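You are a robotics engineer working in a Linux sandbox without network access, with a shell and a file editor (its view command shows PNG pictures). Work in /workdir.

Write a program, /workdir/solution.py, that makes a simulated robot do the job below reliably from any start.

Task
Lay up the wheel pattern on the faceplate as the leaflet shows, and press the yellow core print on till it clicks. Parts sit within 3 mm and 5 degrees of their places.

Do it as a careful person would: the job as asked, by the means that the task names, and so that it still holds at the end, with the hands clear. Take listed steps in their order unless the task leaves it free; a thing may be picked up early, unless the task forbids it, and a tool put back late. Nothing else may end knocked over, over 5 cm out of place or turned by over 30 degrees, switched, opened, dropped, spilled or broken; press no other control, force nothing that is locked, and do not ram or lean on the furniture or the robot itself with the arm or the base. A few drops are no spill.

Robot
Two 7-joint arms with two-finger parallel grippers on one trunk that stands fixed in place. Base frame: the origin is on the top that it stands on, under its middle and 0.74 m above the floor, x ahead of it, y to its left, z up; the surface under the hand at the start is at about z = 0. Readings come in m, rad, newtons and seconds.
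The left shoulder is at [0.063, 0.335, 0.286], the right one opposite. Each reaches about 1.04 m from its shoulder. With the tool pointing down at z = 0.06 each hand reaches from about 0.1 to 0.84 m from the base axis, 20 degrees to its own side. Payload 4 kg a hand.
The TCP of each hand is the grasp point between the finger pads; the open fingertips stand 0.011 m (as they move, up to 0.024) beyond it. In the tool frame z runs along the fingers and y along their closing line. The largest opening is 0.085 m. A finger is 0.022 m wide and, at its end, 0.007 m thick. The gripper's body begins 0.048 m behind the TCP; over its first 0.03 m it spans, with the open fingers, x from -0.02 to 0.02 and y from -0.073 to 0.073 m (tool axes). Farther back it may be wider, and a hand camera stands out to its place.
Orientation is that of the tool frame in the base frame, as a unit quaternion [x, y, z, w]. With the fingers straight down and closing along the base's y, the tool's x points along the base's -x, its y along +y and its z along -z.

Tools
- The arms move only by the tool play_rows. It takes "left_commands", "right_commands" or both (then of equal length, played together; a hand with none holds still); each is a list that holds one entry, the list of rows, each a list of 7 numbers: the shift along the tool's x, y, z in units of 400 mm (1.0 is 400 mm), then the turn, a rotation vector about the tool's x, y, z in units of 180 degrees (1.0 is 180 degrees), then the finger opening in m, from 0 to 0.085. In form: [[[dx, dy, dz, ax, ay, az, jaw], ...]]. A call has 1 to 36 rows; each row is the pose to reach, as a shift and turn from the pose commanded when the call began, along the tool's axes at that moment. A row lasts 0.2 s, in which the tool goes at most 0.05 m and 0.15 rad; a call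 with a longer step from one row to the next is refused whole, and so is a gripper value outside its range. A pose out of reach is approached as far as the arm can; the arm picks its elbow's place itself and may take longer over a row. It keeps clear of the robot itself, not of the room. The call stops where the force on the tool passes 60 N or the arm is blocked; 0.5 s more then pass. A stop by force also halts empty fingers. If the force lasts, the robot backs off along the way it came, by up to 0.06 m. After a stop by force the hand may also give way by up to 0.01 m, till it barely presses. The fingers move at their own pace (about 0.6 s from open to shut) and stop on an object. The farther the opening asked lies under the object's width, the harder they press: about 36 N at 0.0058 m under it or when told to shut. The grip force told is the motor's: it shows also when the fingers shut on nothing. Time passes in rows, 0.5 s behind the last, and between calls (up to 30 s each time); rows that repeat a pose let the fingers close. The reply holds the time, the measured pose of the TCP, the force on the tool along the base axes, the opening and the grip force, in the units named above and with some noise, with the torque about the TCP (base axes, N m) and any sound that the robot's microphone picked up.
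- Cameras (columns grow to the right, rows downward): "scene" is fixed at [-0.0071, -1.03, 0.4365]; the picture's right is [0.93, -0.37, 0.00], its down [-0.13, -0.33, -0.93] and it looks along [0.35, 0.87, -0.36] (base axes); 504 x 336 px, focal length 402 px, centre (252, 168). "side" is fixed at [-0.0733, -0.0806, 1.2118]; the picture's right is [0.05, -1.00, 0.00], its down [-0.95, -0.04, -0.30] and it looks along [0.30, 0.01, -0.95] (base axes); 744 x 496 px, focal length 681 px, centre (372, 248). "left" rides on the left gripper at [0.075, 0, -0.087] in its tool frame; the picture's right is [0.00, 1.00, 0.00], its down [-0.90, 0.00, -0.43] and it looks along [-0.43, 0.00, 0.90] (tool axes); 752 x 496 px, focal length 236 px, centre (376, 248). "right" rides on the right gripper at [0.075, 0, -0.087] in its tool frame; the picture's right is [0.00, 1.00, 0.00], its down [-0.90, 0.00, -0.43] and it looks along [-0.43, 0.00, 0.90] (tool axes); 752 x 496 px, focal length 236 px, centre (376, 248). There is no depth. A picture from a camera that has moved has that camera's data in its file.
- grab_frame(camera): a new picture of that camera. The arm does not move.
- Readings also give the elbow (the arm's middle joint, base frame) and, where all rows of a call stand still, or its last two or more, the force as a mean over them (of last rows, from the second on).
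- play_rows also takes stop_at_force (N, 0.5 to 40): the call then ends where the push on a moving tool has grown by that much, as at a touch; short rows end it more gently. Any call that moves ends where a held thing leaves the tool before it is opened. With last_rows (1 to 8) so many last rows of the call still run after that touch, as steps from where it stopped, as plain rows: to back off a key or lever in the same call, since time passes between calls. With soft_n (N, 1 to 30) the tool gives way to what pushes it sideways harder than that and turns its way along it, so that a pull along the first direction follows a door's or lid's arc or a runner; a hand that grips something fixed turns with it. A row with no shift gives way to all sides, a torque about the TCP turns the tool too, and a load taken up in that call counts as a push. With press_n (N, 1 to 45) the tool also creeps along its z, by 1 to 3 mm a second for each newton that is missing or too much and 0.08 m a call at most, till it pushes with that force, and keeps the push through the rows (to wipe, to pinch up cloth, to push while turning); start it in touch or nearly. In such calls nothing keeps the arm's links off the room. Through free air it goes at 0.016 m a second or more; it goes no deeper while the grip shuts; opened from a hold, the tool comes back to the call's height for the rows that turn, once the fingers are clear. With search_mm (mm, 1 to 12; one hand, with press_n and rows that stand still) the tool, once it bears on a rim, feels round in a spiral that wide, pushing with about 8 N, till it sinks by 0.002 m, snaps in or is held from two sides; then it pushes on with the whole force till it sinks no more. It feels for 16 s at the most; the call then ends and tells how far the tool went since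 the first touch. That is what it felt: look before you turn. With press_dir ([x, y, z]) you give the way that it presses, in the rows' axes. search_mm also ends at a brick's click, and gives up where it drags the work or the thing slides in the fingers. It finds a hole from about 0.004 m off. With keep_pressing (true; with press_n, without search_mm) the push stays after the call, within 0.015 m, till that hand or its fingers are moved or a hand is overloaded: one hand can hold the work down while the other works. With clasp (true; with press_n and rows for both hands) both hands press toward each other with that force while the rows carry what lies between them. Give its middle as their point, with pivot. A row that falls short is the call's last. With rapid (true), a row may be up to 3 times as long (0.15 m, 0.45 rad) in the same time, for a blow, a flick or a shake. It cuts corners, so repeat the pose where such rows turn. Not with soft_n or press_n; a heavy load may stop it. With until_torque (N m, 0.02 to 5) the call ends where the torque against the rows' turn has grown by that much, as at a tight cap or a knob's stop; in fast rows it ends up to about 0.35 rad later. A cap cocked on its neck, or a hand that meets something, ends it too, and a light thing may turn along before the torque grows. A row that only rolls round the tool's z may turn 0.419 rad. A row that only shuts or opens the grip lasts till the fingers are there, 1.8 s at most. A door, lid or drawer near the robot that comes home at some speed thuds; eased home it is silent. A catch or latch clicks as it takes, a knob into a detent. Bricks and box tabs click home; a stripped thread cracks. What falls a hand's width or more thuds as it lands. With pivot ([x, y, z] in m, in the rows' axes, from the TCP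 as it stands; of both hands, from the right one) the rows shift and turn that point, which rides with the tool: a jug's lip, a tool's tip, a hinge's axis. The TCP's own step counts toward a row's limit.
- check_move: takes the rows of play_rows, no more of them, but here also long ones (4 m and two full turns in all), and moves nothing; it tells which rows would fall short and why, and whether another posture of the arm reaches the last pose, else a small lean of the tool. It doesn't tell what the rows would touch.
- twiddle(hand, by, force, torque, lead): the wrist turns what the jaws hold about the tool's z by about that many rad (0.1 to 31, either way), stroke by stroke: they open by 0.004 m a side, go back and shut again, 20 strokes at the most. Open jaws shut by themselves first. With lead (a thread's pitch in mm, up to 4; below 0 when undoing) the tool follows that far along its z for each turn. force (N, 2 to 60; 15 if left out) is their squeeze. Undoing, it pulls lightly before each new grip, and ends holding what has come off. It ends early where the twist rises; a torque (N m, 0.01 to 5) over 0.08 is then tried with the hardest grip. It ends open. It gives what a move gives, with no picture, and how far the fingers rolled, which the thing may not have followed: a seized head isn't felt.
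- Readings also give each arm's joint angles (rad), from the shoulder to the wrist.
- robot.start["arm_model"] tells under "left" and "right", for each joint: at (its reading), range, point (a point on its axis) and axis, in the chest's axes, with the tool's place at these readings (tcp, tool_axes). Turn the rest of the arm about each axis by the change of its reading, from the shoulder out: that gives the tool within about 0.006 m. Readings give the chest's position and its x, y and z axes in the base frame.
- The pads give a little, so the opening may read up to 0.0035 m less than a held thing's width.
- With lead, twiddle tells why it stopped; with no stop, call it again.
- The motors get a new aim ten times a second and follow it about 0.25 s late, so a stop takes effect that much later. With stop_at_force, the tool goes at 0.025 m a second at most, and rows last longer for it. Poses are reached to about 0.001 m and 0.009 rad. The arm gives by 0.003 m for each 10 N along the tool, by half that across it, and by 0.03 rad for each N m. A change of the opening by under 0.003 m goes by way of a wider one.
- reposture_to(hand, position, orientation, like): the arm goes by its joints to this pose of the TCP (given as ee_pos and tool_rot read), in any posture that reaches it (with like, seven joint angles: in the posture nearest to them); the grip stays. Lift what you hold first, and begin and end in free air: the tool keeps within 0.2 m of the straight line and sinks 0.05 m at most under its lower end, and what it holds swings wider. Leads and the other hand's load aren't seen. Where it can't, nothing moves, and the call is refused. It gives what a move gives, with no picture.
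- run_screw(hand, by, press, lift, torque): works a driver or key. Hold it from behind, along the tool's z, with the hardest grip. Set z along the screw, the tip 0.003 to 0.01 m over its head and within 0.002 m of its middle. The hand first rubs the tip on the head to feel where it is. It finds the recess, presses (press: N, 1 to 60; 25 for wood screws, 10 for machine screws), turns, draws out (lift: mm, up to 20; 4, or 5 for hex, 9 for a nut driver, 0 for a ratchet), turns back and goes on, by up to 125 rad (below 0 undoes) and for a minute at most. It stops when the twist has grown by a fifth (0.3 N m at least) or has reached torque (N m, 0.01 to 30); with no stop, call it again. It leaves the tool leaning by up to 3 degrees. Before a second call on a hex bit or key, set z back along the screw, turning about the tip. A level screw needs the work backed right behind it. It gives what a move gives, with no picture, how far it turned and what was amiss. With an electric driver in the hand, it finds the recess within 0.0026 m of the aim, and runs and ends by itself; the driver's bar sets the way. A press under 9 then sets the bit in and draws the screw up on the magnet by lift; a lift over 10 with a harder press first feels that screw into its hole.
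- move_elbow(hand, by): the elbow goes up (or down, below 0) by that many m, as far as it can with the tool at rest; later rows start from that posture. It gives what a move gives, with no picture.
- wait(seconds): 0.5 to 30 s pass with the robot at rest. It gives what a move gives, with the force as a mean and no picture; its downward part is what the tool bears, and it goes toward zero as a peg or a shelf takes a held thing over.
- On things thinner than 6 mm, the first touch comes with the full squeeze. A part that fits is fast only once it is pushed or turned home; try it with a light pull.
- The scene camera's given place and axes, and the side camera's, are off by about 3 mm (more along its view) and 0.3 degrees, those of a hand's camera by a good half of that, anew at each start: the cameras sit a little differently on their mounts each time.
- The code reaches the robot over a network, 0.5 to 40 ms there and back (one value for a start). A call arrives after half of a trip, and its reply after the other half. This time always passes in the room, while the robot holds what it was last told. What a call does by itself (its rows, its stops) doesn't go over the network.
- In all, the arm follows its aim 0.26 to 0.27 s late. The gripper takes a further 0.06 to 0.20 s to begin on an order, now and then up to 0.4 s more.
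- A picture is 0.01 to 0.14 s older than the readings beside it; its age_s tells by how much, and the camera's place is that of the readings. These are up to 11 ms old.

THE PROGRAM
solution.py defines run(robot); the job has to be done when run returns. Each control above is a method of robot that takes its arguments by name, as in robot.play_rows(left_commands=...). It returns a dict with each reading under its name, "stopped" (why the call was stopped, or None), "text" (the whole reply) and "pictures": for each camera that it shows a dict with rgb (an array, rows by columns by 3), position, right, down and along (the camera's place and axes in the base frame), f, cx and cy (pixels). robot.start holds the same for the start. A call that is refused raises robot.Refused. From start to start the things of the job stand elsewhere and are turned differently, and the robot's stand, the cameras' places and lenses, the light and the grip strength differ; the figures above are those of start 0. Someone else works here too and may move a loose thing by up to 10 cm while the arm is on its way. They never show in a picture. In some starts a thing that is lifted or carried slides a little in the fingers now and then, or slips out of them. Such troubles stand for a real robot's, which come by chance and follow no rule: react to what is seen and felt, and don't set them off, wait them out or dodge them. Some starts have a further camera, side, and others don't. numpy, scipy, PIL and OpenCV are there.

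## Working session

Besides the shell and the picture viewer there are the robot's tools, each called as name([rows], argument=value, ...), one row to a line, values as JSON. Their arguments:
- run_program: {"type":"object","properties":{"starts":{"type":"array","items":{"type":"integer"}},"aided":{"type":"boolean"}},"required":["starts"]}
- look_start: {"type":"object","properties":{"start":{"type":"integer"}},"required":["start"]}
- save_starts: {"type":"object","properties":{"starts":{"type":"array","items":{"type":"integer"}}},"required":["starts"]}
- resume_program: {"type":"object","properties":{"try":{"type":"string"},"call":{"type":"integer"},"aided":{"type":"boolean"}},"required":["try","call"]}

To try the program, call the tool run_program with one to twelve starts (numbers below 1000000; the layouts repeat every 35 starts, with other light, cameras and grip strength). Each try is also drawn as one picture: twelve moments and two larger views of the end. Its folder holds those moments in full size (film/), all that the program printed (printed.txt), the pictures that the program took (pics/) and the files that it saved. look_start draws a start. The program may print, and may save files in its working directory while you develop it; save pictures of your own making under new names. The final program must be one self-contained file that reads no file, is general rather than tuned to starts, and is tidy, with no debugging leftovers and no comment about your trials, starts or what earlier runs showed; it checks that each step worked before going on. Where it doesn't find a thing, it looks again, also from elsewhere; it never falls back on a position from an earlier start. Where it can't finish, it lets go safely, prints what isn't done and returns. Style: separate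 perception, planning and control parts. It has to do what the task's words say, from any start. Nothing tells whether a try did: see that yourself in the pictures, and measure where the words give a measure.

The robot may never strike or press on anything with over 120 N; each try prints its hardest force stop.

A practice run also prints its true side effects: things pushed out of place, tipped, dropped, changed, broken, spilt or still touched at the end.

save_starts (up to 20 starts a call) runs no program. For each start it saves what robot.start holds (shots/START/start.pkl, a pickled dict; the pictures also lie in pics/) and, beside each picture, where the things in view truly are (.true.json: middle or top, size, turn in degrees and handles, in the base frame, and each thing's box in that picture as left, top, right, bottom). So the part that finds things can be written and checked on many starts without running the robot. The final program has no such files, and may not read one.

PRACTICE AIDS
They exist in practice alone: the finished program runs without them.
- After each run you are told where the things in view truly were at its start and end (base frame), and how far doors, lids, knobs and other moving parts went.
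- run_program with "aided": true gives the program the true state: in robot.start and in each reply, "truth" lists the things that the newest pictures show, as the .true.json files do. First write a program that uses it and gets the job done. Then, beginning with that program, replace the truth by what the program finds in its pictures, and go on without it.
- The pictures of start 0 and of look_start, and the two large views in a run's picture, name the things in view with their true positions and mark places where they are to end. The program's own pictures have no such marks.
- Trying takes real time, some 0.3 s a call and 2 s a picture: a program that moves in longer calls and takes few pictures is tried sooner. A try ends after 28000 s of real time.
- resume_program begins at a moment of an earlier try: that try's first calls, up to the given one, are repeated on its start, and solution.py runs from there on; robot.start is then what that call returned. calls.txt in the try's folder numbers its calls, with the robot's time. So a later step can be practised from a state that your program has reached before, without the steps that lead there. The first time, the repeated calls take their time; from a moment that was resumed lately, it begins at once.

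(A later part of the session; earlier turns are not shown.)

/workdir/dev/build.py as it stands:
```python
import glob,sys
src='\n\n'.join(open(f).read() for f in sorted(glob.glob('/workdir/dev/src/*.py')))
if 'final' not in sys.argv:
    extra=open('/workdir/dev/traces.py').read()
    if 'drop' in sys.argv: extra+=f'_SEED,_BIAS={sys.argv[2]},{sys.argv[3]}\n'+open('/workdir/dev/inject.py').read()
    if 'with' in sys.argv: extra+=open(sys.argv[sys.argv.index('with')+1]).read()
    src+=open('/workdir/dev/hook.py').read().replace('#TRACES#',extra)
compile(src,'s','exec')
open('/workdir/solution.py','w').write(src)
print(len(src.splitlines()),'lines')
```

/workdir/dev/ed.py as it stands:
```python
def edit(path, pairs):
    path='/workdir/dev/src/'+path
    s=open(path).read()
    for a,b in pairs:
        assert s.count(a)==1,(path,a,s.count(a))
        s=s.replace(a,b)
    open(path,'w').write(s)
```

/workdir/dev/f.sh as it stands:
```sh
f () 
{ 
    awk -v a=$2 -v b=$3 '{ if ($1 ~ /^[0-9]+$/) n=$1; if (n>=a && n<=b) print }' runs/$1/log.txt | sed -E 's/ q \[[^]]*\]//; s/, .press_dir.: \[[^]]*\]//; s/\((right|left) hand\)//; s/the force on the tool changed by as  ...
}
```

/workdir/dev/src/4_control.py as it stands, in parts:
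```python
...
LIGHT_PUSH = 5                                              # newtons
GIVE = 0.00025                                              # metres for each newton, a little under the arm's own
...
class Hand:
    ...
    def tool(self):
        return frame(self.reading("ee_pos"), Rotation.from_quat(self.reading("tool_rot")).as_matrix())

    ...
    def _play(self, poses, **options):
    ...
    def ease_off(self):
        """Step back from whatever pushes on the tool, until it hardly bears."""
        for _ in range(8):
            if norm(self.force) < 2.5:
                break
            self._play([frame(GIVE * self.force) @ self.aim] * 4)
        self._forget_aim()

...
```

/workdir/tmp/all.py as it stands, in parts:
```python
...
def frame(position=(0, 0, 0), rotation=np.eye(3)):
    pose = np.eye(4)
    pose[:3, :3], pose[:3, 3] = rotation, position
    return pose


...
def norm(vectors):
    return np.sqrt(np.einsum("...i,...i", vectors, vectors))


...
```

```bash
cd /workdir; . dev/f.sh; f 017_start51 325 360 260; grep -l "pop" runs/01[4-7]*/log.txt; for r in runs/017*; do echo $r; grep -n "snap" $r/log.txt | head -2 | cut -c1-60; done
```

```text
  325 play r 2  t 612.2 [0.3483, -0.4007, 0.0761] w 0.0481 F [0.8, 0.0, 0.1]  
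  326 play r 11 {'stop_at_force': 6} t 615.0 [0.3498, -0.4006, 0.0302] w 0.0481 F [0.6, 0.1, -0.9]  
  327 play r 3  t 616.3 [0.3498, -0.4005, 0.0301] w 0.0309 F [0.1, 0.1, -0.4]  
  328 play r 5  t 617.9 [0.3489, -0.4005, 0.0815] w 0.0309 F [0.1, -0.1, -0.2]  
pick_up [0.5s] True
  330 play r 27  t 624.0 [0.3506, 0.0995, 0.146] w 0.0309 F [-1.2, -0.3, 0.3]  
  331 pic right
find_held_part [0.0s] [-0.6  0.1 -0.5 -0.   0.1  0. ]
  333 play r 4  t 625.7 [0.3509, 0.0993, 0.124] w 0.0309 F [-1.0, 0.0, -0.2]  
  334 play r 12 {'stop_at_force': 3} t 628.6 [0.3498, 0.0997, 0.1115] w 0.0309 F [1.4, 1.7, 1.6]  
  335 play r 6 {'press_n': 5, 'soft_n': 1.5} t 630.4 [0.3497, 0.1, 0.107] w 0.0309 F [1.6, 0.1, 4.8]  
  336 play r 3 {'press_n': 5, 'soft_n': 1.5} t 631.6 [0.3498, 0.1002, 0.107] w 0.0309 F [0.6, 0.0, 4.2]  
  337 play r 6 {'press_n': 12} t 633.4 [0.3503, 0.1006, 0.1025] w 0.0309 F [0.4, -0.6, 9.5]  
  338 play r 6 {'press_n': 18} t 635.2 [0.3507, 0.1001, 0.0993] w 0.0303 F [-1.3, -3.4, 17.9]  {'heard': 'snap'}
thread [0.1s] (True, 'height', -6.5, 'off', ([ 0.5,  0.3, -6.5, -0. , -0.2,  0. ]))
  339 play r 4  t 636.5 [0.3507, 0.1, 0.0993] w 0.0303 F [1.6, -0.8, 8.8]  
  340 play r 4  t 637.9 [0.3507, 0.1, 0.0993] w 0.0303 F [3.3, 1.3, 4.8]  
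  341 play r 4  t 639.3 [0.3507, 0.1, 0.0993] w 0.0303 F [1.3, 0.1, 2.7]  
  342 play r 4  t 640.7 [0.3507, 0.1, 0.0993] w 0.0303 F [2.0, 1.0, 3.1]  
  343 play r 4  t 642.0 [0.3503, 0.0998, 0.1003] w 0.0303 F [0.1, 1.1, 0.9]  {'heard': 'pop'}
  344 play r 3  t 643.4 [0.3503, 0.0998, 0.1002] w 0.0482 F [-1.1, 0.1, 0.5]  
  345 play r 3  t 644.6 [0.3506, 0.1, 0.1286] w 0.0482 F [0.6, 1.2, 0.4]  
  346 pic right
confirm_seat [0.1s] (True, 'core print', 'support', 0.92, ([-0.2, -0.6,  1.9, -0.1, -0.4,  0. ]))
  347 play r 3  t 646.0 [0.3504, 0.1, 0.148] w 0.0482 F [0.0, 0.8, -0.5]  
  348 play r 3  t 647.6 [0.3505, 0.1, 0.1478] w 0.0022 F [0.6, -0.2, -0.3]  
  349 play r 4  t 649.0 [0.3505, 0.0989, 0.1379] w 0.0022 F [0.3, 0.6, -0.3]  
  350 play r 6 {'stop_at_force': 4} t 651.0 [0.3498, 0.0996, 0.1295] w 0.0 F [0.0, -0.3, 0.8] stopped in row 6 : FORCE
  351 play r 6 {'press_n': 30} t 652.8 [0.3504, 0.0996, 0.1282] w 0.0 F [-4.8, -7.6, 30.9]  {'heard': 'snap'}
  352 play r 4  t 654.2 [0.35, 0.0994, 0.1282] w 0.0 F [-2.7, -2.0, 17.4]  
  353 play r 4  t 655.6 [0.3499, 0.0993, 0.1283] w 0.0 F [0.4, 1.5, 9.4]  
  354 play r 4  t 657.1 [0.3498, 0.0987, 0.1285] w 0.0016 F [-0.6, -0.7, 0.2] stopped in row 4 : the held thing left the tool; the commanded pose is now the measured one 
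  355 play r 3  t 658.3 [0.349, 0.0987, 0.1485] w 0.0016 F [-0.8, -1.1, -0.4]  
  356 play r 3  t 660.0 [0.3489, 0.0987, 0.1483] w 0.085 F [0.2, -0.1, -0.7]  
tamp [0.1s] ('clicked', True)
  357 pic right
confirm_seat [0.1s] (True, 'core print', 'support', 0.89, ([-0.1, -0. ,  0.6, -0.3, -0.2, -0. ]))
seat [1.1s] True
  359 play r 36  t 668.4 [0.2342, -0.7103, 0.3504] w 0.085 F [-0.8, 0.1, 0.6]  
runs/016_start36/log.txt
runs/017_start51/log.txt
runs/017_start46
349:  331 play l 6 {'press_n': 12, 'press_dir': [-0.17049447
runs/017_start47
345:  327 play l 6 {'press_n': 12, 'press_dir': [-0.00662987
runs/017_start48
337:  316 play r 6 {'press_n': 12, 'press_dir': [0.005991844
runs/017_start49
335:  314 play r 6 {'press_n': 12, 'press_dir': [-0.0, -0.0,
runs/017_start50
357:  340 play l 6 {'press_n': 12, 'press_dir': [-0.00208241
runs/017_start51
355:  338 play r 6 {'press_n': 18, 'press_dir': [-0.00224710
370:  351 play r 6 {'press_n': 30, 'press_dir': [0.001983501
runs/017_start52
358:  338 play r 6 {'press_n': 12, 'press_dir': [0.012424921
runs/017_start53
352:  333 play r 6 {'press_n': 12, 'press_dir': [-0.00458521
runs/017_start54
338:  321 play r 6 {'press_n': 12, 'press_dir': [0.191313405
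runs/017_start55
347:  328 play r 6 {'press_n': 12, 'press_dir': [-0.33901336
runs/017_start56
343:  323 play l 6 {'press_n': 12, 'press_dir': [0.009256562
runs/017_start57
401:  384 play r 6 {'press_n': 12, 'press_dir': [0.016391310
```

```bash
cd /workdir/dev; python - <<'EOF'
from ed import edit
edit('4_control.py',[('''        """Step back from whatever pushes on the tool, until it hardly bears."""
        for _ in range(8):
            if norm(self.force) < 2.5:
                break
            self._play([frame(GIVE * self.force) @ self.aim] * 4)
''','''        """Step back from whatever pushes on the tool. A light push stays on a latched part, which a pull frees."""
        for _ in range(8):
            excess = norm(self.force) - (LIGHT_PUSH if self.clicked else 0)
            if excess < 2.5:
                break
            self._play([frame(GIVE * excess * self.force / norm(self.force)) @ self.aim] * 4)
''')])
EOF
cd ..; python dev/build.py; sed -n 288,362p dev/src/2_perception.py; cat dev/events.py
```

```text
1944 lines
    return grid.spot([(rows[0], columns[0]), (rows[-1], columns[-1])]) if len(rows) and len(columns) else None


def find_leaflet(grid, floor, wall):
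    """The leaflet's lower edge: a straight border of its width between the bench and the grey card."""
    bench = (floor == BENCH).any(0)
    card = ~bench & (np.sum(floor == GREY, 0) > np.sum(np.isin(floor, (PINE, MAHOGANY, RED, YELLOW)), 0))
    anchors = card & (cv2.dilate(np.uint8(~card), np.ones((5, 5))) > 0)
    anchors &= np.abs(grid.points(0.0)[..., 0] - wall + LEAFLET_DEPTH + 0.1) < 0.2

    def strips(xs, ys):
        return np.array(list(itertools.product(xs, np.r_[ys, -ys])))

    half, inward = LEAFLET_WIDTH / 2, np.array([0.003, 0.008, 0.016])
    along = np.arange(0.01, half, 0.014)
    rows = grid.matches(
        (floor != UNSEEN).any(0), card, anchors,
        [strips(inward, along), strips(-inward, along), strips(inward, half - inward), strips(inward, half + inward)],
        np.radians(np.arange(-25, 26, 1.5)),
        lambda on, front, ends, beyond: (on[0] - front[0]) * (1 + ends[0] - beyond[0]) / 2 * (on[1] > 0.7))
    return level_frame(*rows[0, 1:3], 0.0, rows[0, 3]) if len(rows) and rows[0, 0] > 0.5 else None


def find_plate(grid, views):
    """The faceplate: a grey disc of its size."""
    top = np.array([view.classes_at(grid.points(PLATE_TOP)) for view in views])
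    grey = np.sum(top == GREY, 0) > 0.7 * np.sum(top != UNSEEN, 0)
    disc = np.vstack([circle(PLATE_RADIUS - depth, count=40) for depth in (0.003, 0.01, 0.05)])
    around = np.vstack([circle(PLATE_RADIUS + gap, count=40) for gap in (0.004, 0.012, 0.02)])
    rows = grid.matches((top != UNSEEN).any(0), grey, cv2.blur(np.float32(grey), (31, 31)) > 0.5, [disc, around], [0.0],
                        lambda on, off: (on[0] - off[0]) * (on[1] > 0.7))
    return level_frame(*rows[0, 1:3], PLATE_TOP) if len(rows) and rows[0, 0] > 0.6 else None


def find_planks(grid, floor, scene):
    """The stack of spare planks: patches of mahogany too wide and long to be segments."""
    wood = ~(floor == BENCH).any(0) & np.isin(floor, (MAHOGANY, RED)).any(0)
    wood &= (scene.leaflet_distance(grid.points(0.0)) > 0) & (grid.points(0.0)[..., 0] < scene.bench[1, 0])
    wood = cv2.morphologyEx(np.uint8(wood), cv2.MORPH_OPEN, cv2.getStructuringElement(cv2.MORPH_ELLIPSE, (15, 15)))
    planks = []
    for contour in cv2.findContours(wood, cv2.RETR_EXTERNAL, cv2.CHAIN_APPROX_NONE)[0]:
        centre, sides, angle = cv2.minAreaRect(np.ascontiguousarray(contour[:, 0, ::-1]))
        if max(sides) * grid.cell > 0.17:
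            planks.append((level_frame(*grid.spot(centre), 0.0, np.radians(angle)),
                           *(np.array(sides) * grid.cell / 2 + 0.004)))
    return planks


def find_fixtures(views, scene):
    """Enter the bench, the leaflet, the faceplate and the planks. False if one is not seen."""
    grid = PlanMap(WORK_AREA, 0.004)
    floor = np.array([view.classes_at(grid.points(0.0)) for view in views])
    scene.bench = find_bench(grid, floor)
    if scene.bench is None:
        return False
    scene.leaflet, scene.plate = find_leaflet(grid, floor, scene.bench[1, 0]), find_plate(grid, views)
    if scene.leaflet is None or scene.plate is None:
        return False
    scene.planks = find_planks(grid, floor, scene)
    return True


def plate_edges(view, plate, with_pins=True):
    viewpoint = place(inverse(plate), view.position)
    rim = circle(1.0, count=120)
    edges = [(at_height(rim * PLATE_RADIUS, 0.0), np.cross(at_height(rim, 0.0), UP))]
    for centre, radius, top in PINS if with_pins else ():
        heights = np.linspace(0.004, top - PLATE_TOP - 0.008, 9)
        edges.append(flanks(viewpoint, centre, np.full(9, radius - 0.0002), heights))
    points, tangents = (np.vstack(column) for column in zip(*edges))
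    return place(plate, points), tangents @ plate[:3, :3].T


def calibrate(eye, views, plate):
    """Fit the faceplate's pose and the camera's mount to views from several sides. Returns the support."""
"""anomalies in run logs"""
import sys,re,glob,numpy as np
dirs=[d for a in sys.argv[1:] for d in sorted(glob.glob(f'/workdir/runs/{a}*'),key=lambda d:int(d.split('start')[1]))]
num=lambda s: np.array(re.findall(r'-?\d+\.\d*',s),float)
for d in dirs:
    L=open(d+'/log.txt').read().splitlines()
    last=[l for l in L if re.match(r'\s+\d+ (play|repo)',l)][-1]
    print('==',d.split('/')[-1],'calls',last.split()[0],'t',re.search(r' t ([\d.]+)',last)[1],'searches',sum('search_mm' in l for l in L),open(d+'/printed.txt').read().strip()[-300:])
    kind='';n=''
    for l in L:
        m=re.match(r'\s+(\d+) ',l)
        if m: n=m[1]
        show=None; l=l.replace('array','')
        if l.startswith('choose'):
            kind=l.split("'")[1]
            if l.count("'left'")+l.count("'right'")!=2: show=l[:300]
        elif l.startswith('find_held'):
            v=num(l.split(']',1)[1])
            if len(v)<6 or np.abs(v[:3]).max()>3.3 or np.abs(v[3:6]).max()>3: show=l
        elif l.startswith(('pick_up','seat','confirm_seat')) and 'True' not in l: show=l
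        elif l.startswith('thread'):
            v=num(l.split("'off'")[1])
            if 'True' not in l or np.abs(v[:3]).max()>3.3 or np.abs(v[3:]).max()>2: show=l
        elif l.startswith(('search','find_stray','set_down','INJECT','rescues','tamp')): show=l[:260]
        elif l.startswith(('!','Traceback')) or 'REFUSED' in l or 'Error' in l: show=l[:250]
        elif m and ' check ' in l[:16]: pass
        elif m and ' play ' in l:
            rows=int(l.split()[3]); s=re.search(r'stopped in row (\d+)',l)
            short=re.sub(r' q \[[^]]*\]|, .press_dir.: \[[^]]*\]|\((left|right) hand\)','',l).replace('the force on the tool changed by as much as was asked','FORCE|').split('|')[0][:200]
            F=num(l.split(' F ')[1])[:3]
            if (s and not any(x in l for x in ('search_mm',"force': 3","force': 4"))) or 'reach' in l or ('heard' in l and 'snap' not in l) or 'left the' in l or np.linalg.norm(F[:2])>7 or abs(F[2])>22: show=short
        if show: print('  ',n,kind[:8],show.strip())
```

run_program(starts=[58,59,70,71,72,73,74,75,76,77,78,79], aided=true)

```text
start 58: the program ran to its end; ended at 641 s after 342 calls; force stops 0; side effects: none; picture: runs/018_start58/film.png
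truly, at the start (base frame, m): notched pine segment middle [0.157, 0.21, 0.012], turned -164.0 degrees; mahogany segment middle [0.106, -0.123, 0.012], turned -68.0 degrees; notched pine segment middle [0.272, 0.208, 0.012], turned 1.0 degrees; mahogany segment middle [0.411, -0.198, 0.012], turned 1.0 degrees; notched pine segment middle [0.388, 0.201, 0.012], turned 12.0 degrees; mahogany segment middle [0.518, -0.451, 0.012], turned 116.0 degrees; notched pine segment middle [0.484, 0.259, 0.012], turned 1.0 degrees; mahogany segment middle [0.606, -0.302, 0.012], turned 102.0 degrees; spoke cross middle [0.347, 0.422, 0.006], turned -101.0 degrees; low hub middle [0.497, -0.141, 0.006], turned -86.0 degrees; tall hub middle [0.352, -0.4, 0.012], turned 28.0 degrees; core print middle [0.227, -0.317, 0.014], turned 31.0 degrees; leaflet middle [0.646, -0.002, 0.133], turned -86.0 degrees; mahogany plank middle [0.7, -0.512, 0.039], turned -92.0 degrees
truly, at the end (base frame, m): notched pine segment middle [0.273, 0.0, 0.04], turned -180.0 degrees; mahogany segment middle [0.405, 0.054, 0.064], turned 45.0 degrees; notched pine segment middle [0.349, -0.076, 0.04], turned -90.0 degrees; mahogany segment middle [0.404, -0.054, 0.064], turned -45.0 degrees; notched pine segment middle [0.35, 0.076, 0.04], turned 90.0 degrees; mahogany segment middle [0.295, 0.054, 0.064], turned 135.0 degrees; notched pine segment middle [0.426, -0.001, 0.04], turned 0.0 degrees; mahogany segment middle [0.296, -0.055, 0.064], turned -135.0 degrees; spoke cross middle [0.35, 0.0, 0.046], turned -90.0 degrees; low hub middle [0.35, -0.001, 0.034], turned -78.0 degrees; tall hub middle [0.35, -0.001, 0.064], turned 28.0 degrees; core print middle [0.35, 0.0, 0.09], turned 31.0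 degrees

start 59: the program ran to its end; ended at 748 s after 424 calls; force stops 0; side effects: none; picture: runs/018_start59/film.png
truly, at the start (base frame, m): notched pine segment middle [0.141, -0.189, 0.012], turned -32.0 degrees; mahogany segment middle [0.245, -0.366, 0.012], turned 169.0 degrees; notched pine segment middle [0.382, -0.014, 0.012], turned 10.0 degrees; mahogany segment middle [0.166, -0.625, 0.012], turned -141.0 degrees; notched pine segment middle [0.222, 0.234, 0.012], turned -60.0 degrees; mahogany segment middle [0.442, -0.452, 0.012], turned 140.0 degrees; notched pine segment middle [0.123, -0.019, 0.012], turned -15.0 degrees; mahogany segment middle [0.504, -0.63, 0.012], turned 38.0 degrees; spoke cross middle [0.425, 0.243, 0.006], turned 61.0 degrees; low hub middle [0.374, -0.582, 0.006], turned 153.0 degrees; tall hub middle [0.564, -0.458, 0.012], turned -86.0 degrees; core print middle [0.272, -0.521, 0.014], turned 29.0 degrees; leaflet middle [0.638, -0.145, 0.133], turned -90.0 degrees
truly, at the end (base frame, m): notched pine segment middle [0.35, -0.123, 0.04], turned 90.0 degrees; mahogany segment middle [0.295, -0.254, 0.064], turned -135.0 degrees; notched pine segment middle [0.427, -0.2, 0.04], turned 0.0 degrees; mahogany segment middle [0.404, -0.254, 0.064], turned -45.0 degrees; notched pine segment middle [0.35, -0.277, 0.04], turned -90.0 degrees; mahogany segment middle [0.296, -0.146, 0.064], turned 135.0 degrees; notched pine segment middle [0.273, -0.2, 0.04], turned -180.0 degrees; mahogany segment middle [0.404, -0.147, 0.064], turned 45.0 degrees; spoke cross middle [0.35, -0.2, 0.046], turned 90.0 degrees; low hub middle [0.35, -0.2, 0.034], turned 144.0 degrees; tall hub middle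 [0.351, -0.2, 0.064], turned -86.0 degrees; core print middle [0.35, -0.2, 0.09], turned 26.0 degrees; flange clip middle [0.35, 0.98, 0.022], turned -90.0 degrees

start 70: the program ran to its end; ended at 704 s after 382 calls; force stops 0; side effects: none; picture: runs/018_start70/film.png
truly, at the start (base frame, m): notched pine segment middle [0.193, 0.179, 0.012], turned -75.0 degrees; mahogany segment middle [0.255, -0.328, 0.012], turned 2.0 degrees; notched pine segment middle [0.331, 0.108, 0.012], turned 0.0 degrees; mahogany segment middle [0.381, -0.299, 0.012], turned 23.0 degrees; notched pine segment middle [0.407, 0.128, 0.012], turned 1.0 degrees; mahogany segment middle [0.495, -0.299, 0.012], turned 180.0 degrees; notched pine segment middle [0.498, 0.083, 0.012], turned -1.0 degrees; mahogany segment middle [0.248, -0.493, 0.012], turned 127.0 degrees; spoke cross middle [0.377, 0.399, 0.006], turned 123.0 degrees; low hub middle [0.365, -0.421, 0.006], turned 18.0 degrees; tall hub middle [0.222, -0.165, 0.012], turned 19.0 degrees; core print middle [0.468, -0.45, 0.014], turned -71.0 degrees; leaflet middle [0.659, -0.1, 0.133], turned -90.0 degrees
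truly, at the end (base frame, m): notched pine segment middle [0.273, -0.1, 0.04], turned 180.0 degrees; mahogany segment middle [0.404, -0.046, 0.064], turned 45.0 degrees; notched pine segment middle [0.35, -0.177, 0.04], turned -90.0 degrees; mahogany segment middle [0.296, -0.046, 0.064], turned 135.0 degrees; notched pine segment middle [0.427, -0.1, 0.04], turned 0.0 degrees; mahogany segment middle [0.295, -0.154, 0.064], turned -135.0 degrees; notched pine segment middle [0.35, -0.023, 0.04], turned 90.0 degrees; mahogany segment middle [0.404, -0.154, 0.064], turned -45.0 degrees; spoke cross middle [0.35, -0.101, 0.046], turned 90.0 degrees; low hub middle [0.35, -0.099, 0.034], turned 16.0 degrees; tall hub middle [0.349, -0.1, 0.064], turned 50.0 degrees; core print middle [0.35, -0.1, 0.09], turned -70.0 degrees

start 71: the program ran to its end; ended at 604 s after 349 calls; force stops 0; side effects: none; picture: runs/018_start71/film.png
truly, at the start (base frame, m): notched pine segment middle [0.268, 0.022, 0.012], turned -17.0 degrees; mahogany segment middle [0.092, -0.508, 0.012], turned 147.0 degrees; notched pine segment middle [0.113, -0.086, 0.012], turned -167.0 degrees; mahogany segment middle [0.29, -0.384, 0.012], turned 31.0 degrees; notched pine segment middle [0.395, 0.026, 0.012], turned 175.0 degrees; mahogany segment middle [0.44, -0.703, 0.012], turned 136.0 degrees; notched pine segment middle [0.499, -0.039, 0.012], turned -1.0 degrees; mahogany segment middle [0.507, -0.433, 0.012], turned -7.0 degrees; spoke cross middle [0.431, 0.285, 0.006], turned -151.0 degrees; low hub middle [0.497, -0.267, 0.006], turned -41.0 degrees; tall hub middle [0.311, -0.5, 0.012], turned 87.0 degrees; core print middle [0.311, -0.56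, 0.014], turned 110.0 degrees; leaflet middle [0.659, -0.196, 0.133], turned -90.0 degrees
truly, at the end (base frame, m): notched pine segment middle [0.427, -0.2, 0.04], turned 0.0 degrees; mahogany segment middle [0.295, -0.254, 0.064], turned -135.0 degrees; notched pine segment middle [0.273, -0.2, 0.04], turned -180.0 degrees; mahogany segment middle [0.404, -0.145, 0.064], turned 45.0 degrees; notched pine segment middle [0.35, -0.123, 0.04], turned 90.0 degrees; mahogany segment middle [0.295, -0.146, 0.064], turned 135.0 degrees; notched pine segment middle [0.35, -0.276, 0.04], turned -90.0 degrees; mahogany segment middle [0.404, -0.255, 0.064], turned -45.0 degrees; spoke cross middle [0.35, -0.2, 0.046], turned 180.0 degrees; low hub middle [0.35, -0.199, 0.034], turned -41.0 degrees; tall hub middle [0.35, -0.201, 0.064], turned 99.0 degrees; core print middle [0.35, -0.2, 0.09], turned 109.0 degrees; flange clip middle [0.35, 0.98, 0.022], turned -90.0 degrees

start 72: the program ran to its end; ended at 667 s after 373 calls; force stops 0; side effects: none; picture: runs/018_start72/film.png
truly, at the start (base frame, m): notched pine segment middle [0.272, 0.204, 0.012], turned -21.0 degrees; mahogany segment middle [0.222, -0.092, 0.012], turned 5.0 degrees; notched pine segment middle [0.498, 0.073, 0.012], turned -8.0 degrees; mahogany segment middle [0.343, -0.201, 0.012], turned -32.0 degrees; notched pine segment middle [0.41, 0.211, 0.012], turned 4.0 degrees; mahogany segment middle [0.48, -0.385, 0.012], turned -3.0 degrees; notched pine segment middle [0.593, 0.321, 0.012], turned -52.0 degrees; mahogany segment middle [0.541, -0.241, 0.012], turned -98.0 degrees; spoke cross middle [0.251, 0.431, 0.006], turned -59.0 degrees; low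 hub middle [0.234, -0.357, 0.006], turned -85.0 degrees; tall hub middle [0.214, -0.21, 0.012], turned -168.0 degrees; core print middle [0.474, -0.089, 0.014], turned 44.0 degrees; leaflet middle [0.663, 0.023, 0.133], turned -90.0 degrees
truly, at the end (base frame, m): notched pine segment middle [0.349, -0.077, 0.04], turned -90.0 degrees; mahogany segment middle [0.296, 0.055, 0.064], turned 135.0 degrees; notched pine segment middle [0.426, -0.001, 0.04], turned 0.0 degrees; mahogany segment middle [0.404, -0.055, 0.064], turned -45.0 degrees; notched pine segment middle [0.351, 0.076, 0.04], turned 91.0 degrees; mahogany segment middle [0.405, 0.054, 0.064], turned 45.0 degrees; notched pine segment middle [0.274, 0.001, 0.04], turned -180.0 degrees; mahogany segment middle [0.295, -0.054, 0.064], turned -135.0 degrees; spoke cross middle [0.35, 0.0, 0.046], turned -91.0 degrees; low hub middle [0.35, 0.0, 0.034], turned -46.0 degrees; tall hub middle [0.35, 0.001, 0.064], turned -168.0 degrees; core print middle [0.35, 0.0, 0.09], turned 44.0 degrees

start 73: the program ran to its end; ended at 662 s after 343 calls; force stops 0; side effects: none; picture: runs/018_start73/film.png
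truly, at the start (base frame, m): notched pine segment middle [0.054, 0.155, 0.012], turned 156.0 degrees; mahogany segment middle [0.389, -0.421, 0.012], turned 128.0 degrees; notched pine segment middle [0.192, 0.308, 0.012], turned -6.0 degrees; mahogany segment middle [0.204, -0.181, 0.012], turned -166.0 degrees; notched pine segment middle [0.37, 0.306, 0.012], turned 31.0 degrees; mahogany segment middle [0.297, -0.139, 0.012], turned -2.0 degrees; notched pine segment middle [0.386, 0.122, 0.012], turned 177.0 degrees; mahogany segment middle [0.402, -0.179, 0.012], turned 2.0 degrees; spoke cross middle [0.436, 0.542, 0.006], turned -83.0 degrees; low hub middle [0.094, -0.228, 0.006], turned 174.0 degrees; tall hub middle [0.131, -0.058, 0.012], turned -160.0 degrees; core print middle [0.283, -0.314, 0.014], turned -41.0 degrees; leaflet middle [0.555, 0.039, 0.133], turned -90.0 degrees; mahogany plank middle [0.6, -0.462, 0.039], turned -92.0 degrees; mahogany plank middle [0.6, -0.47, 0.013], turned -87.0 degrees
truly, at the end (base frame, m): notched pine segment middle [0.25, 0.127, 0.04], turned 90.0 degrees; mahogany segment middle [0.195, -0.004, 0.064], turned -135.0 degrees; notched pine segment middle [0.25, -0.027, 0.04], turned -90.0 degrees; mahogany segment middle [0.195, 0.104, 0.064], turned 135.0 degrees; notched pine segment middle [0.327, 0.049, 0.04], turned 0.0 degrees; mahogany segment middle [0.304, 0.104, 0.064], turned 46.0 degrees; notched pine segment middle [0.173, 0.05, 0.04], turned -180.0 degrees; mahogany segment middle [0.304, -0.004, 0.064], turned -45.0 degrees; spoke cross middle [0.25, 0.049, 0.046], turned -90.0 degrees; low hub middle [0.25, 0.049, 0.034], turned -155.0 degrees; tall hub middle [0.25, 0.05, 0.064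], turned -166.0 degrees; core print middle [0.25, 0.05, 0.09], turned -40.0 degrees

start 74: the program ran to its end; ended at 804 s after 472 calls; force stops 0; side effects: none; picture: runs/018_start74/film.png
truly, at the start (base frame, m): notched pine segment middle [0.201, 0.344, 0.012], turned -17.0 degrees; mahogany segment middle [0.147, 0.002, 0.012], turned 3.0 degrees; notched pine segment middle [0.314, 0.419, 0.012], turned -168.0 degrees; mahogany segment middle [0.278, -0.045, 0.012], turned -8.0 degrees; notched pine segment middle [0.413, 0.406, 0.012], turned 4.0 degrees; mahogany segment middle [0.393, -0.006, 0.012], turned -23.0 degrees; notched pine segment middle [0.598, 0.475, 0.012], turned -124.0 degrees; mahogany segment middle [0.549, -0.104, 0.012], turned -90.0 degrees; spoke cross middle [0.263, 0.648, 0.006], turned -115.0 degrees; low hub middle [0.128, -0.194, 0.006], turned 71.0 degrees; tall hub middle [0.396, -0.261, 0.012], turned 87.0 degrees; core print middle [0.571, -0.17, 0.014], turned -2.0 degrees; leaflet middle [0.637, 0.176, 0.133], turned -97.0 degrees
truly, at the end (base frame, m): notched pine segment middle [0.273, 0.2, 0.04], turned -180.0 degrees; mahogany segment middle [0.296, 0.255, 0.064], turned 135.0 degrees; notched pine segment middle [0.35, 0.277, 0.04], turned 90.0 degrees; mahogany segment middle [0.405, 0.254, 0.064], turned 45.0 degrees; notched pine segment middle [0.35, 0.124, 0.04], turned -90.0 degrees; mahogany segment middle [0.404, 0.145, 0.064], turned -45.0 degrees; notched pine segment middle [0.427, 0.2, 0.04], turned 0.0 degrees; mahogany segment middle [0.296, 0.146, 0.064], turned -135.0 degrees; spoke cross middle [0.35, 0.201, 0.046], turned -90.0 degrees; low hub middle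 [0.35, 0.2, 0.034], turned 116.0 degrees; tall hub middle [0.35, 0.2, 0.064], turned 86.0 degrees; core print middle [0.35, 0.2, 0.09], turned -2.0 degrees

start 75: the program ran to its end; ended at 683 s after 371 calls; force stops 0; side effects: none; picture: runs/018_start75/film.png
truly, at the start (base frame, m): notched pine segment middle [0.164, 0.213, 0.012], turned -9.0 degrees; mahogany segment middle [0.215, -0.331, 0.012], turned 90.0 degrees; notched pine segment middle [0.48, -0.084, 0.012], turned 177.0 degrees; mahogany segment middle [0.188, 0.029, 0.012], turned -158.0 degrees; notched pine segment middle [0.38, 0.189, 0.012], turned -9.0 degrees; mahogany segment middle [0.549, -0.361, 0.012], turned -77.0 degrees; notched pine segment middle [0.478, 0.116, 0.012], turned -6.0 degrees; mahogany segment middle [0.209, -0.47, 0.012], turned 98.0 degrees; spoke cross middle [0.259, 0.487, 0.006], turned -59.0 degrees; low hub middle [0.385, -0.135, 0.006], turned -93.0 degrees; tall hub middle [0.345, -0.351, 0.012], turned -17.0 degrees; core print middle [0.078, -0.141, 0.014], turned -48.0 degrees; leaflet middle [0.659, 0.0, 0.133], turned -90.0 degrees
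truly, at the end (base frame, m): notched pine segment middle [0.35, 0.077, 0.04], turned 90.0 degrees; mahogany segment middle [0.405, 0.054, 0.064], turned 45.0 degrees; notched pine segment middle [0.273, 0.0, 0.04], turned 180.0 degrees; mahogany segment middle [0.295, 0.054, 0.064], turned 135.0 degrees; notched pine segment middle [0.35, -0.077, 0.04], turned -90.0 degrees; mahogany segment middle [0.404, -0.054, 0.064], turned -45.0 degrees; notched pine segment middle [0.427, 0.0, 0.04], turned 0.0 degrees; mahogany segment middle [0.296, -0.055, 0.064], turned -135.0 degrees; spoke cross middle [0.35, -0.001, 0.046], turned -90.0 degrees; low hub middle [0.351, 0.0, 0.034], turned -94.0 degrees; tall hub middle [0.35, 0.0, 0.064], turned -18.0 degrees; core print middle [0.35, 0.0, 0.09], turned -47.0 degrees

start 76: the program ran to its end; ended at 653 s after 360 calls; force stops 0; side effects: none; picture: runs/018_start76/film.png
truly, at the start (base frame, m): notched pine segment middle [-0.008, 0.545, 0.012], turned 138.0 degrees; mahogany segment middle [0.007, 0.137, 0.012], turned 164.0 degrees; notched pine segment middle [0.2, 0.515, 0.012], turned -13.0 degrees; mahogany segment middle [0.111, 0.194, 0.012], turned 4.0 degrees; notched pine segment middle [0.293, 0.49, 0.012], turned 2.0 degrees; mahogany segment middle [0.304, 0.093, 0.012], turned 4.0 degrees; notched pine segment middle [0.473, 0.518, 0.012], turned -9.0 degrees; mahogany segment middle [0.383, 0.072, 0.012], turned -1.0 degrees; spoke cross middle [0.403, 0.747, 0.006], turned 3.0 degrees; low hub middle [0.181, -0.022, 0.006], turned -130.0 degrees; tall hub middle [0.37, -0.043, 0.012], turned -1.0 degrees; core print middle [0.376, -0.146, 0.014], turned 175.0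 degrees; leaflet middle [0.533, 0.169, 0.133], turned -88.0 degrees; mahogany plank middle [0.6, -0.212, 0.039], turned -92.0 degrees
truly, at the end (base frame, m): notched pine segment middle [0.251, 0.376, 0.04], turned 90.0 degrees; mahogany segment middle [0.196, 0.245, 0.064], turned -135.0 degrees; notched pine segment middle [0.25, 0.223, 0.04], turned -90.0 degrees; mahogany segment middle [0.196, 0.355, 0.064], turned 135.0 degrees; notched pine segment middle [0.327, 0.3, 0.04], turned 0.0 degrees; mahogany segment middle [0.305, 0.354, 0.064], turned 45.0 degrees; notched pine segment middle [0.174, 0.301, 0.04], turned -180.0 degrees; mahogany segment middle [0.305, 0.246, 0.064], turned -45.0 degrees; spoke cross middle [0.25, 0.3, 0.046], turned 0.0 degrees; low hub middle [0.25, 0.299, 0.034], turned -129.0 degrees; tall hub middle [0.25, 0.299, 0.064], turned -1.0 degrees; core print middle [0.25, 0.3, 0.09], turned 178.0 degrees

start 77: the program ran to its end; ended at 646 s after 342 calls; force stops 0; side effects: none; picture: runs/018_start77/film.png
truly, at the start (base frame, m): notched pine segment middle [0.198, 0.139, 0.012], turned 19.0 degrees; mahogany segment middle [0.15, -0.077, 0.012], turned -69.0 degrees; notched pine segment middle [0.177, 0.309, 0.012], turned -1.0 degrees; mahogany segment middle [0.292, -0.077, 0.012], turned 8.0 degrees; notched pine segment middle [0.332, 0.334, 0.012], turned -172.0 degrees; mahogany segment middle [0.39, -0.119, 0.012], turned 10.0 degrees; notched pine segment middle [0.428, 0.283, 0.012], turned -175.0 degrees; mahogany segment middle [0.484, -0.114, 0.012], turned -2.0 degrees; spoke cross middle [0.312, 0.567, 0.006], turned -84.0 degrees; low hub middle [0.358, -0.305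, 0.006], turned 75.0 degrees; tall hub middle [0.143, -0.256, 0.012], turned -60.0 degrees; core print middle [0.507, -0.234, 0.014], turned 73.0 degrees; leaflet middle [0.652, 0.142, 0.133], turned -93.0 degrees
truly, at the end (base frame, m): notched pine segment middle [0.35, 0.023, 0.04], turned -90.0 degrees; mahogany segment middle [0.296, 0.045, 0.064], turned -135.0 degrees; notched pine segment middle [0.427, 0.1, 0.04], turned 0.0 degrees; mahogany segment middle [0.404, 0.154, 0.064], turned 45.0 degrees; notched pine segment middle [0.35, 0.177, 0.04], turned 90.0 degrees; mahogany segment middle [0.297, 0.154, 0.064], turned 135.0 degrees; notched pine segment middle [0.273, 0.1, 0.04], turned -179.0 degrees; mahogany segment middle [0.405, 0.046, 0.064], turned -45.0 degrees; spoke cross middle [0.35, 0.099, 0.046], turned -90.0 degrees; low hub middle [0.35, 0.099, 0.034], turned 66.0 degrees; tall hub middle [0.349, 0.1, 0.064], turned -26.0 degrees; core print middle [0.35, 0.1, 0.09], turned 68.0 degrees

start 78: the program ran to its end; ended at 664 s after 338 calls; force stops 0; side effects: none; picture: runs/018_start78/film.png
truly, at the start (base frame, m): notched pine segment middle [0.167, 0.163, 0.012], turned 20.0 degrees; mahogany segment middle [0.2, -0.054, 0.012], turned -15.0 degrees; notched pine segment middle [0.295, 0.305, 0.012], turned -32.0 degrees; mahogany segment middle [0.326, -0.227, 0.012], turned -3.0 degrees; notched pine segment middle [0.462, 0.246, 0.012], turned -14.0 degrees; mahogany segment middle [0.403, -0.157, 0.012], turned 2.0 degrees; notched pine segment middle [0.519, 0.453, 0.012], turned -3.0 degrees; mahogany segment middle [0.498, -0.184, 0.012], turned -8.0 degrees; spoke cross middle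 [0.255, 0.508, 0.006], turned 81.0 degrees; low hub middle [0.512, -0.344, 0.006], turned -1.0 degrees; tall hub middle [0.286, -0.405, 0.012], turned 170.0 degrees; core print middle [0.172, -0.204, 0.014], turned 72.0 degrees; leaflet middle [0.649, 0.142, 0.133], turned -85.0 degrees
truly, at the end (base frame, m): notched pine segment middle [0.273, 0.05, 0.04], turned -180.0 degrees; mahogany segment middle [0.405, 0.104, 0.064], turned 45.0 degrees; notched pine segment middle [0.35, 0.127, 0.04], turned 90.0 degrees; mahogany segment middle [0.296, -0.005, 0.064], turned -135.0 degrees; notched pine segment middle [0.427, 0.05, 0.04], turned 0.0 degrees; mahogany segment middle [0.404, -0.004, 0.064], turned -45.0 degrees; notched pine segment middle [0.349, -0.027, 0.04], turned -90.0 degrees; mahogany segment middle [0.296, 0.103, 0.064], turned 135.0 degrees; spoke cross middle [0.349, 0.05, 0.046], turned 90.0 degrees; low hub middle [0.35, 0.049, 0.034], turned -7.0 degrees; tall hub middle [0.35, 0.049, 0.064], turned 166.0 degrees; core print middle [0.35, 0.05, 0.09], turned 83.0 degrees

start 79: the program ran to its end; ended at 622 s after 332 calls; force stops 0; side effects: none; picture: runs/018_start79/film.png
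truly, at the start (base frame, m): notched pine segment middle [0.144, 0.151, 0.012], turned -150.0 degrees; mahogany segment middle [0.13, -0.188, 0.012], turned 179.0 degrees; notched pine segment middle [0.272, 0.206, 0.012], turned 6.0 degrees; mahogany segment middle [0.3, -0.228, 0.012], turned -29.0 degrees; notched pine segment middle [0.396, 0.233, 0.012], turned -2.0 degrees; mahogany segment middle [0.464, -0.158, 0.012], turned -94.0 degrees; notched pine segment middle [0.5, 0.208, 0.012], turned -8.0 degrees; mahogany segment middle [0.629, -0.29, 0.012], turned 72.0 degrees; spoke cross middle [0.446, 0.48, 0.006], turned 150.0 degrees; low hub middle [0.389, -0.448, 0.006], turned -150.0 degrees; tall hub middle [0.348, -0.35, 0.012], turned -179.0 degrees; core print middle [0.199, -0.242, 0.014], turned 19.0 degrees; leaflet middle [0.659, 0.0, 0.133], turned -90.0 degrees; mahogany plank middle [0.7, -0.512, 0.039], turned -92.0 degrees; mahogany plank middle [0.7, -0.52, 0.013], turned -87.0 degrees
truly, at the end (base frame, m): notched pine segment middle [0.35, -0.077, 0.04], turned -90.0 degrees; mahogany segment middle [0.296, 0.055, 0.064], turned 135.0 degrees; notched pine segment middle [0.427, 0.0, 0.04], turned 0.0 degrees; mahogany segment middle [0.296, -0.055, 0.064], turned -135.0 degrees; notched pine segment middle [0.35, 0.077, 0.04], turned 90.0 degrees; mahogany segment middle [0.404, -0.054, 0.064], turned -45.0 degrees; notched pine segment middle [0.273, 0.0, 0.04], turned -180.0 degrees; mahogany segment middle [0.405, 0.054, 0.064], turned 45.0 degrees; spoke cross middle [0.35, 0.0, 0.046], turned 90.0 degrees; low hub middle [0.351, 0.0, 0.034], turned -150.0 degrees; tall hub middle [0.35, -0.001, 0.064], turned -179.0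 degrees; core print middle [0.35, 0.0, 0.09], turned 15.0 degrees
```

```bash
cd /workdir; python dev/events.py 018
```

```text
== 018_start58 calls 342 t 641.5 searches 0 
   44 low hub pick_up [0.9s] False
== 018_start59 calls 424 t 748.3 searches 0 
   152 pine seg find_stray_part [7.4s] (([ 0.122, -0.038]), 3, ('pine 0.122,-0.020,-15', 'support', 0.91))
   152 pine seg search [10.5s] ('pine segment', 'pine 0.122,-0.020,-15')
   152 pine seg choose [14.3s] ('pine segment', [('left', 2.4, ([ 0.124, -0.044,  0.029]), ([-79.,  -0.,  40.])), ('left', 0.7, ([0.411, 0.049, 0.029]), ([70.,  0., 40.])), ('left', 0.3, ([0.39 , 0.04 , 0.027]), ([-109.,    0.,    0.])), ('left', 0.4, ([ 0.264, -0.201,  0.055]), ([-21.,   0.,   0.]))], 1.2)
   169 pine seg set_down [2.0s] done
   207 spoke cr find_held_part [2.1s] [-0.3  0.4  6.8 -0.6  0.3 -0.4]
   256 mahogany 256 play r 5  t 486.7 [0.1578, -0.6314, 0.0851] w 0.026 F [1.4, -0.2, 0.1] stopped in row 3 : the held thing left the tool; the commanded pose is now the measured one
   268 mahogany find_stray_part [6.3s] (([ 0.174, -0.616]), 3, ('maho 0.166,-0.625,-140', 'support', 1.0))
   268 mahogany search [7.8s] ('mahogany segment', 'maho 0.505,-0.630,39; maho 0.245,-0.367,169; maho 0.165,-0.625,-140')
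   274 mahogany pick_up [0.5s] False
   287 mahogany find_held_part [0.4s] [-2.5  0.4  8.1  0.4 -0.   2.4]
   386 core pri 386 play r 23  t 693.8 [0.3665, -0.3228, 0.14] w 0.022 F [-0.3, -0.2, -0.5] stopped in row 16 : the held thing left the tool; the commanded pose is now the measured one
   399 core pri find_stray_part [3.3s] (([ 0.362, -0.363]), 3, ('core 0.356,-0.370,-95', 'support', 0.97))
   399 core pri search [4.3s] ('core print', 'core 0.356,-0.370,-0')
== 018_start70 calls 382 t 703.9 searches 0 
   51 low hub find_held_part [0.0s] [-0.9  0.2  3.9 -0.1 -1.4 -0. ]
   166 spoke cr 166 play l 28  t 332.6 [0.4506, 0.1722, 0.0744] w 0.0353 F [-1.1, -1.1, -0.7] stopped in row 12 : the held thing left the tool; the commanded pose is now the measured one
   179 spoke cr find_stray_part [8.5s] (([0.443, 0.284]), 3, ('spok 0.437,0.279,-157', 'support', 0.96))
   179 spoke cr search [9.8s] ('spoke cross', 'spok 0.438,0.279,23')
   191 spoke cr 191 play l 21  t 370.9 [0.4415, 0.0914, 0.0766] w 0.0357 F [-1.5, -0.4, 1.2] stopped in row 10 : the held thing left the tool; the commanded pose is now the measured one
   204 spoke cr find_stray_part [9.8s] (([0.456, 0.202]), 3, ('spok 0.448,0.197,-72', 'support', 0.93))
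   204 spoke cr search [11.2s] ('spoke cross', 'spok 0.449,0.196,18')
   217 spoke cr find_held_part [0.1s] [-0.4  0.2  4.5 -0.4  0.2 -0.1]
== 018_start71 calls 349 t 604.2 searches 0 
   197 mahogany 197 play r 33  t 367.1 [0.4815, -0.5559, 0.0764] w 0.0261 F [0.6, 1.1, -0.4] stopped in row 9 : the held thing left the tool; the commanded pose is now the measured one
   210 mahogany find_stray_part [6.3s] (([ 0.463, -0.666]), 3, ('maho 0.458,-0.667,134', 'support', 1.0))
   210 mahogany search [7.6s] ('mahogany segment', 'maho 0.093,-0.509,147; maho 0.291,-0.386,31; maho 0.506,-0.434,-7; maho 0.458,-0.667,134')
   314 tall hub find_held_part [0.0s] [-0.4  0.2 -5.7 -0.1 -0.7 -0. ]
== 018_start72 calls 373 t 666.9 searches 0 
   144 pine seg pick_up [0.6s] False
   187 spoke cr thread [0.1s] (False, 'height', 4.3, 'off', ([ 0.7, -0.3,  4.3,  1. ,  0.1, -0.4]))
   260 mahogany pick_up [0.8s] False
   272 mahogany find_stray_part [7.8s] (([ 0.563, -0.418]), 3, ('maho 0.558,-0.423,-9', 'support', 1.0))
   272 mahogany search [9.6s] ('mahogany segment', 'maho 0.222,-0.092,5; maho 0.558,-0.423,-9')
   285 mahogany find_held_part [0.2s] [-0.5  0.5  4.8 -0.2 -0.5 -0.3]
== 018_start73 calls 343 t 661.5 searches 2 
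   45 low hub pick_up [1.0s] False
== 018_start74 calls 472 t 804.3 searches 1 
   44 low hub pick_up [0.8s] False
   58 low hub pick_up [1.2s] False
   70 low hub find_stray_part [3.5s] (([ 0.066, -0.192]), 3, ('low  0.060,-0.199,128', 'support', 1.0))
   70 low hub search [5.1s] ('low hub', 'low  0.060,-0.198,0')
   82 low hub 82 play l 26  t 169.2 [0.2469, -0.083, 0.0761] w 0.033 F [0.8, 0.5, 0.6] stopped in row 10 : the held thing left the tool; the commanded pose is now the measured one
   95 low hub find_stray_part [3.1s] (([ 0.164, -0.146]), 3, ('low  0.159,-0.153,-180', 'support', 1.0))
   95 low hub search [5.0s] ('low hub', 'low  0.158,-0.153,0')
   107 low hub 107 play l 23  t 199.3 [0.2858, -0.0355, 0.0746] w 0.0335 F [1.4, 0.8, 0.3] stopped in row 9 : the held thing left the tool; the commanded pose is now the measured one
   120 low hub find_stray_part [2.6s] (([ 0.214, -0.112]), 3, ('low  0.208,-0.119,180', 'support', 1.0))
   120 low hub search [4.6s] ('low hub', 'low  0.208,-0.119,-0')
   201 pine seg 201 play l 5  t 356.3 [0.5921, 0.4685, 0.0764] w 0.0255 F [-0.1, -0.3, 0.5] stopped in row 1 : the held thing left the tool; the commanded pose is now the measured one
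   213 pine seg find_stray_part [5.6s] (([0.604, 0.492]), 3, ('pine 0.599,0.482,-118', 'support', 0.97))
   213 pine seg search [6.7s] ('pine segment', 'pine 0.201,0.345,-17; pine 0.599,0.482,-118')
   224 pine seg 224 play l 5  t 392.4 [0.5955, 0.4732, 0.076] w 0.0258 F [0.2, 0.3, -0.1] stopped in row 1 : the held thing left the tool; the commanded pose is now the measured one
   236 pine seg find_stray_part [7.8s] (([0.604, 0.488]), 3, ('pine 0.597,0.477,-123', 'support', 0.94))
   236 pine seg search [9.3s] ('pine segment', 'pine 0.201,0.345,-17; pine 0.597,0.477,-123')
   248 pine seg 248 play l 28  t 431.2 [0.5627, 0.4175, 0.1587] w 0.0253 F [0.3, -1.7, 0.7] stopped in row 8 : the held thing left the tool; the commanded pose is now the measured one
   261 pine seg find_stray_part [7.1s] (([0.578, 0.474]), 3, ('pine 0.571,0.461,-117', 'support', 0.99))
   261 pine seg search [9.2s] ('pine segment', 'pine 0.201,0.345,-17; pine 0.572,0.461,-117')
   410 mahogany find_held_part [0.1s] [-0.7 -0.6  7.8  0.5  0.3  0.1]
== 018_start75 calls 371 t 682.9 searches 0 
   44 low hub pick_up [0.9s] False
   127 pine seg find_held_part [0.1s] [ 4.2  0.1 -0.1  0.1 -0.1 -4.2]
   275 mahogany find_stray_part [27.3s] (([ 0.732, -0.354]), 3, None)
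   290 mahogany find_stray_part [7.8s] (([0.184, 0.048]), 3, ('maho 0.189,0.029,-158', 'support', 0.99))
   290 mahogany search [38.5s] ('mahogany segment', 'maho 0.189,0.029,-158')
== 018_start76 calls 360 t 653.1 searches 1 
   44 low hub pick_up [1.5s] False
   331 core pri thread [0.1s] (True, 'height', -5.6, 'off', ([ 0.9,  1.3, -5.6,  0.4, -0.5, -0.2]))
   347 core pri 347 play r 6 {'press_n': 30} t 627.5 [0.2498, 0.3011, 0.128] w 0.0 F [-2.7, -9.8, 29.3]  {'heard': 'snap'}
   354 core pri 354 play r 3  t 636.6 [0.2499, 0.2973, 0.1297] w 0.0022 F [0.4, -0.7, 0.6] stopped in row 3 : the held thing left the tool; the commanded pose is now the measured one
   355 core pri tamp [0.1s] ('clicked', True)
== 018_start77 calls 342 t 645.6 searches 1 
   150 pine seg find_held_part [0.1s] [ 0.3  1.   0.6  1.1  4.1 -1.1]
   227 mahogany 227 play l 3 {'press_n': 5, 'search_mm': 4} t 451.3 [0.29, 0.1614, 0.0775] w 0.0366 F [-5.2, 6.0, 6.7]  {'the left tool went since the first touch': [-0.0008, -0.0012, -0.0005]}
   252 mahogany find_held_part [0.1s] [-0.5  0.8  5.3  0.1 -0.6 -0.3]
== 018_start78 calls 338 t 664.2 searches 5 
   103 pine seg 103 play l 3 {'press_n': 5, 'search_mm': 4} t 239.3 [0.3478, -0.0364, 0.0554] w 0.0369 F [7.7, 6.4, 4.6]  {'the left tool went since the first touch': [-0.0005, -0.0003, -0.0001]}
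   283 mahogany search [0.4s] ('tall hub', 'tall 0.286,-0.405,-0')
== 018_start79 calls 332 t 622.4 searches 4 
   175 spoke cr find_held_part [0.1s] [-0.5  0.2  7.1 -0.4  0.2 -0.2]
```

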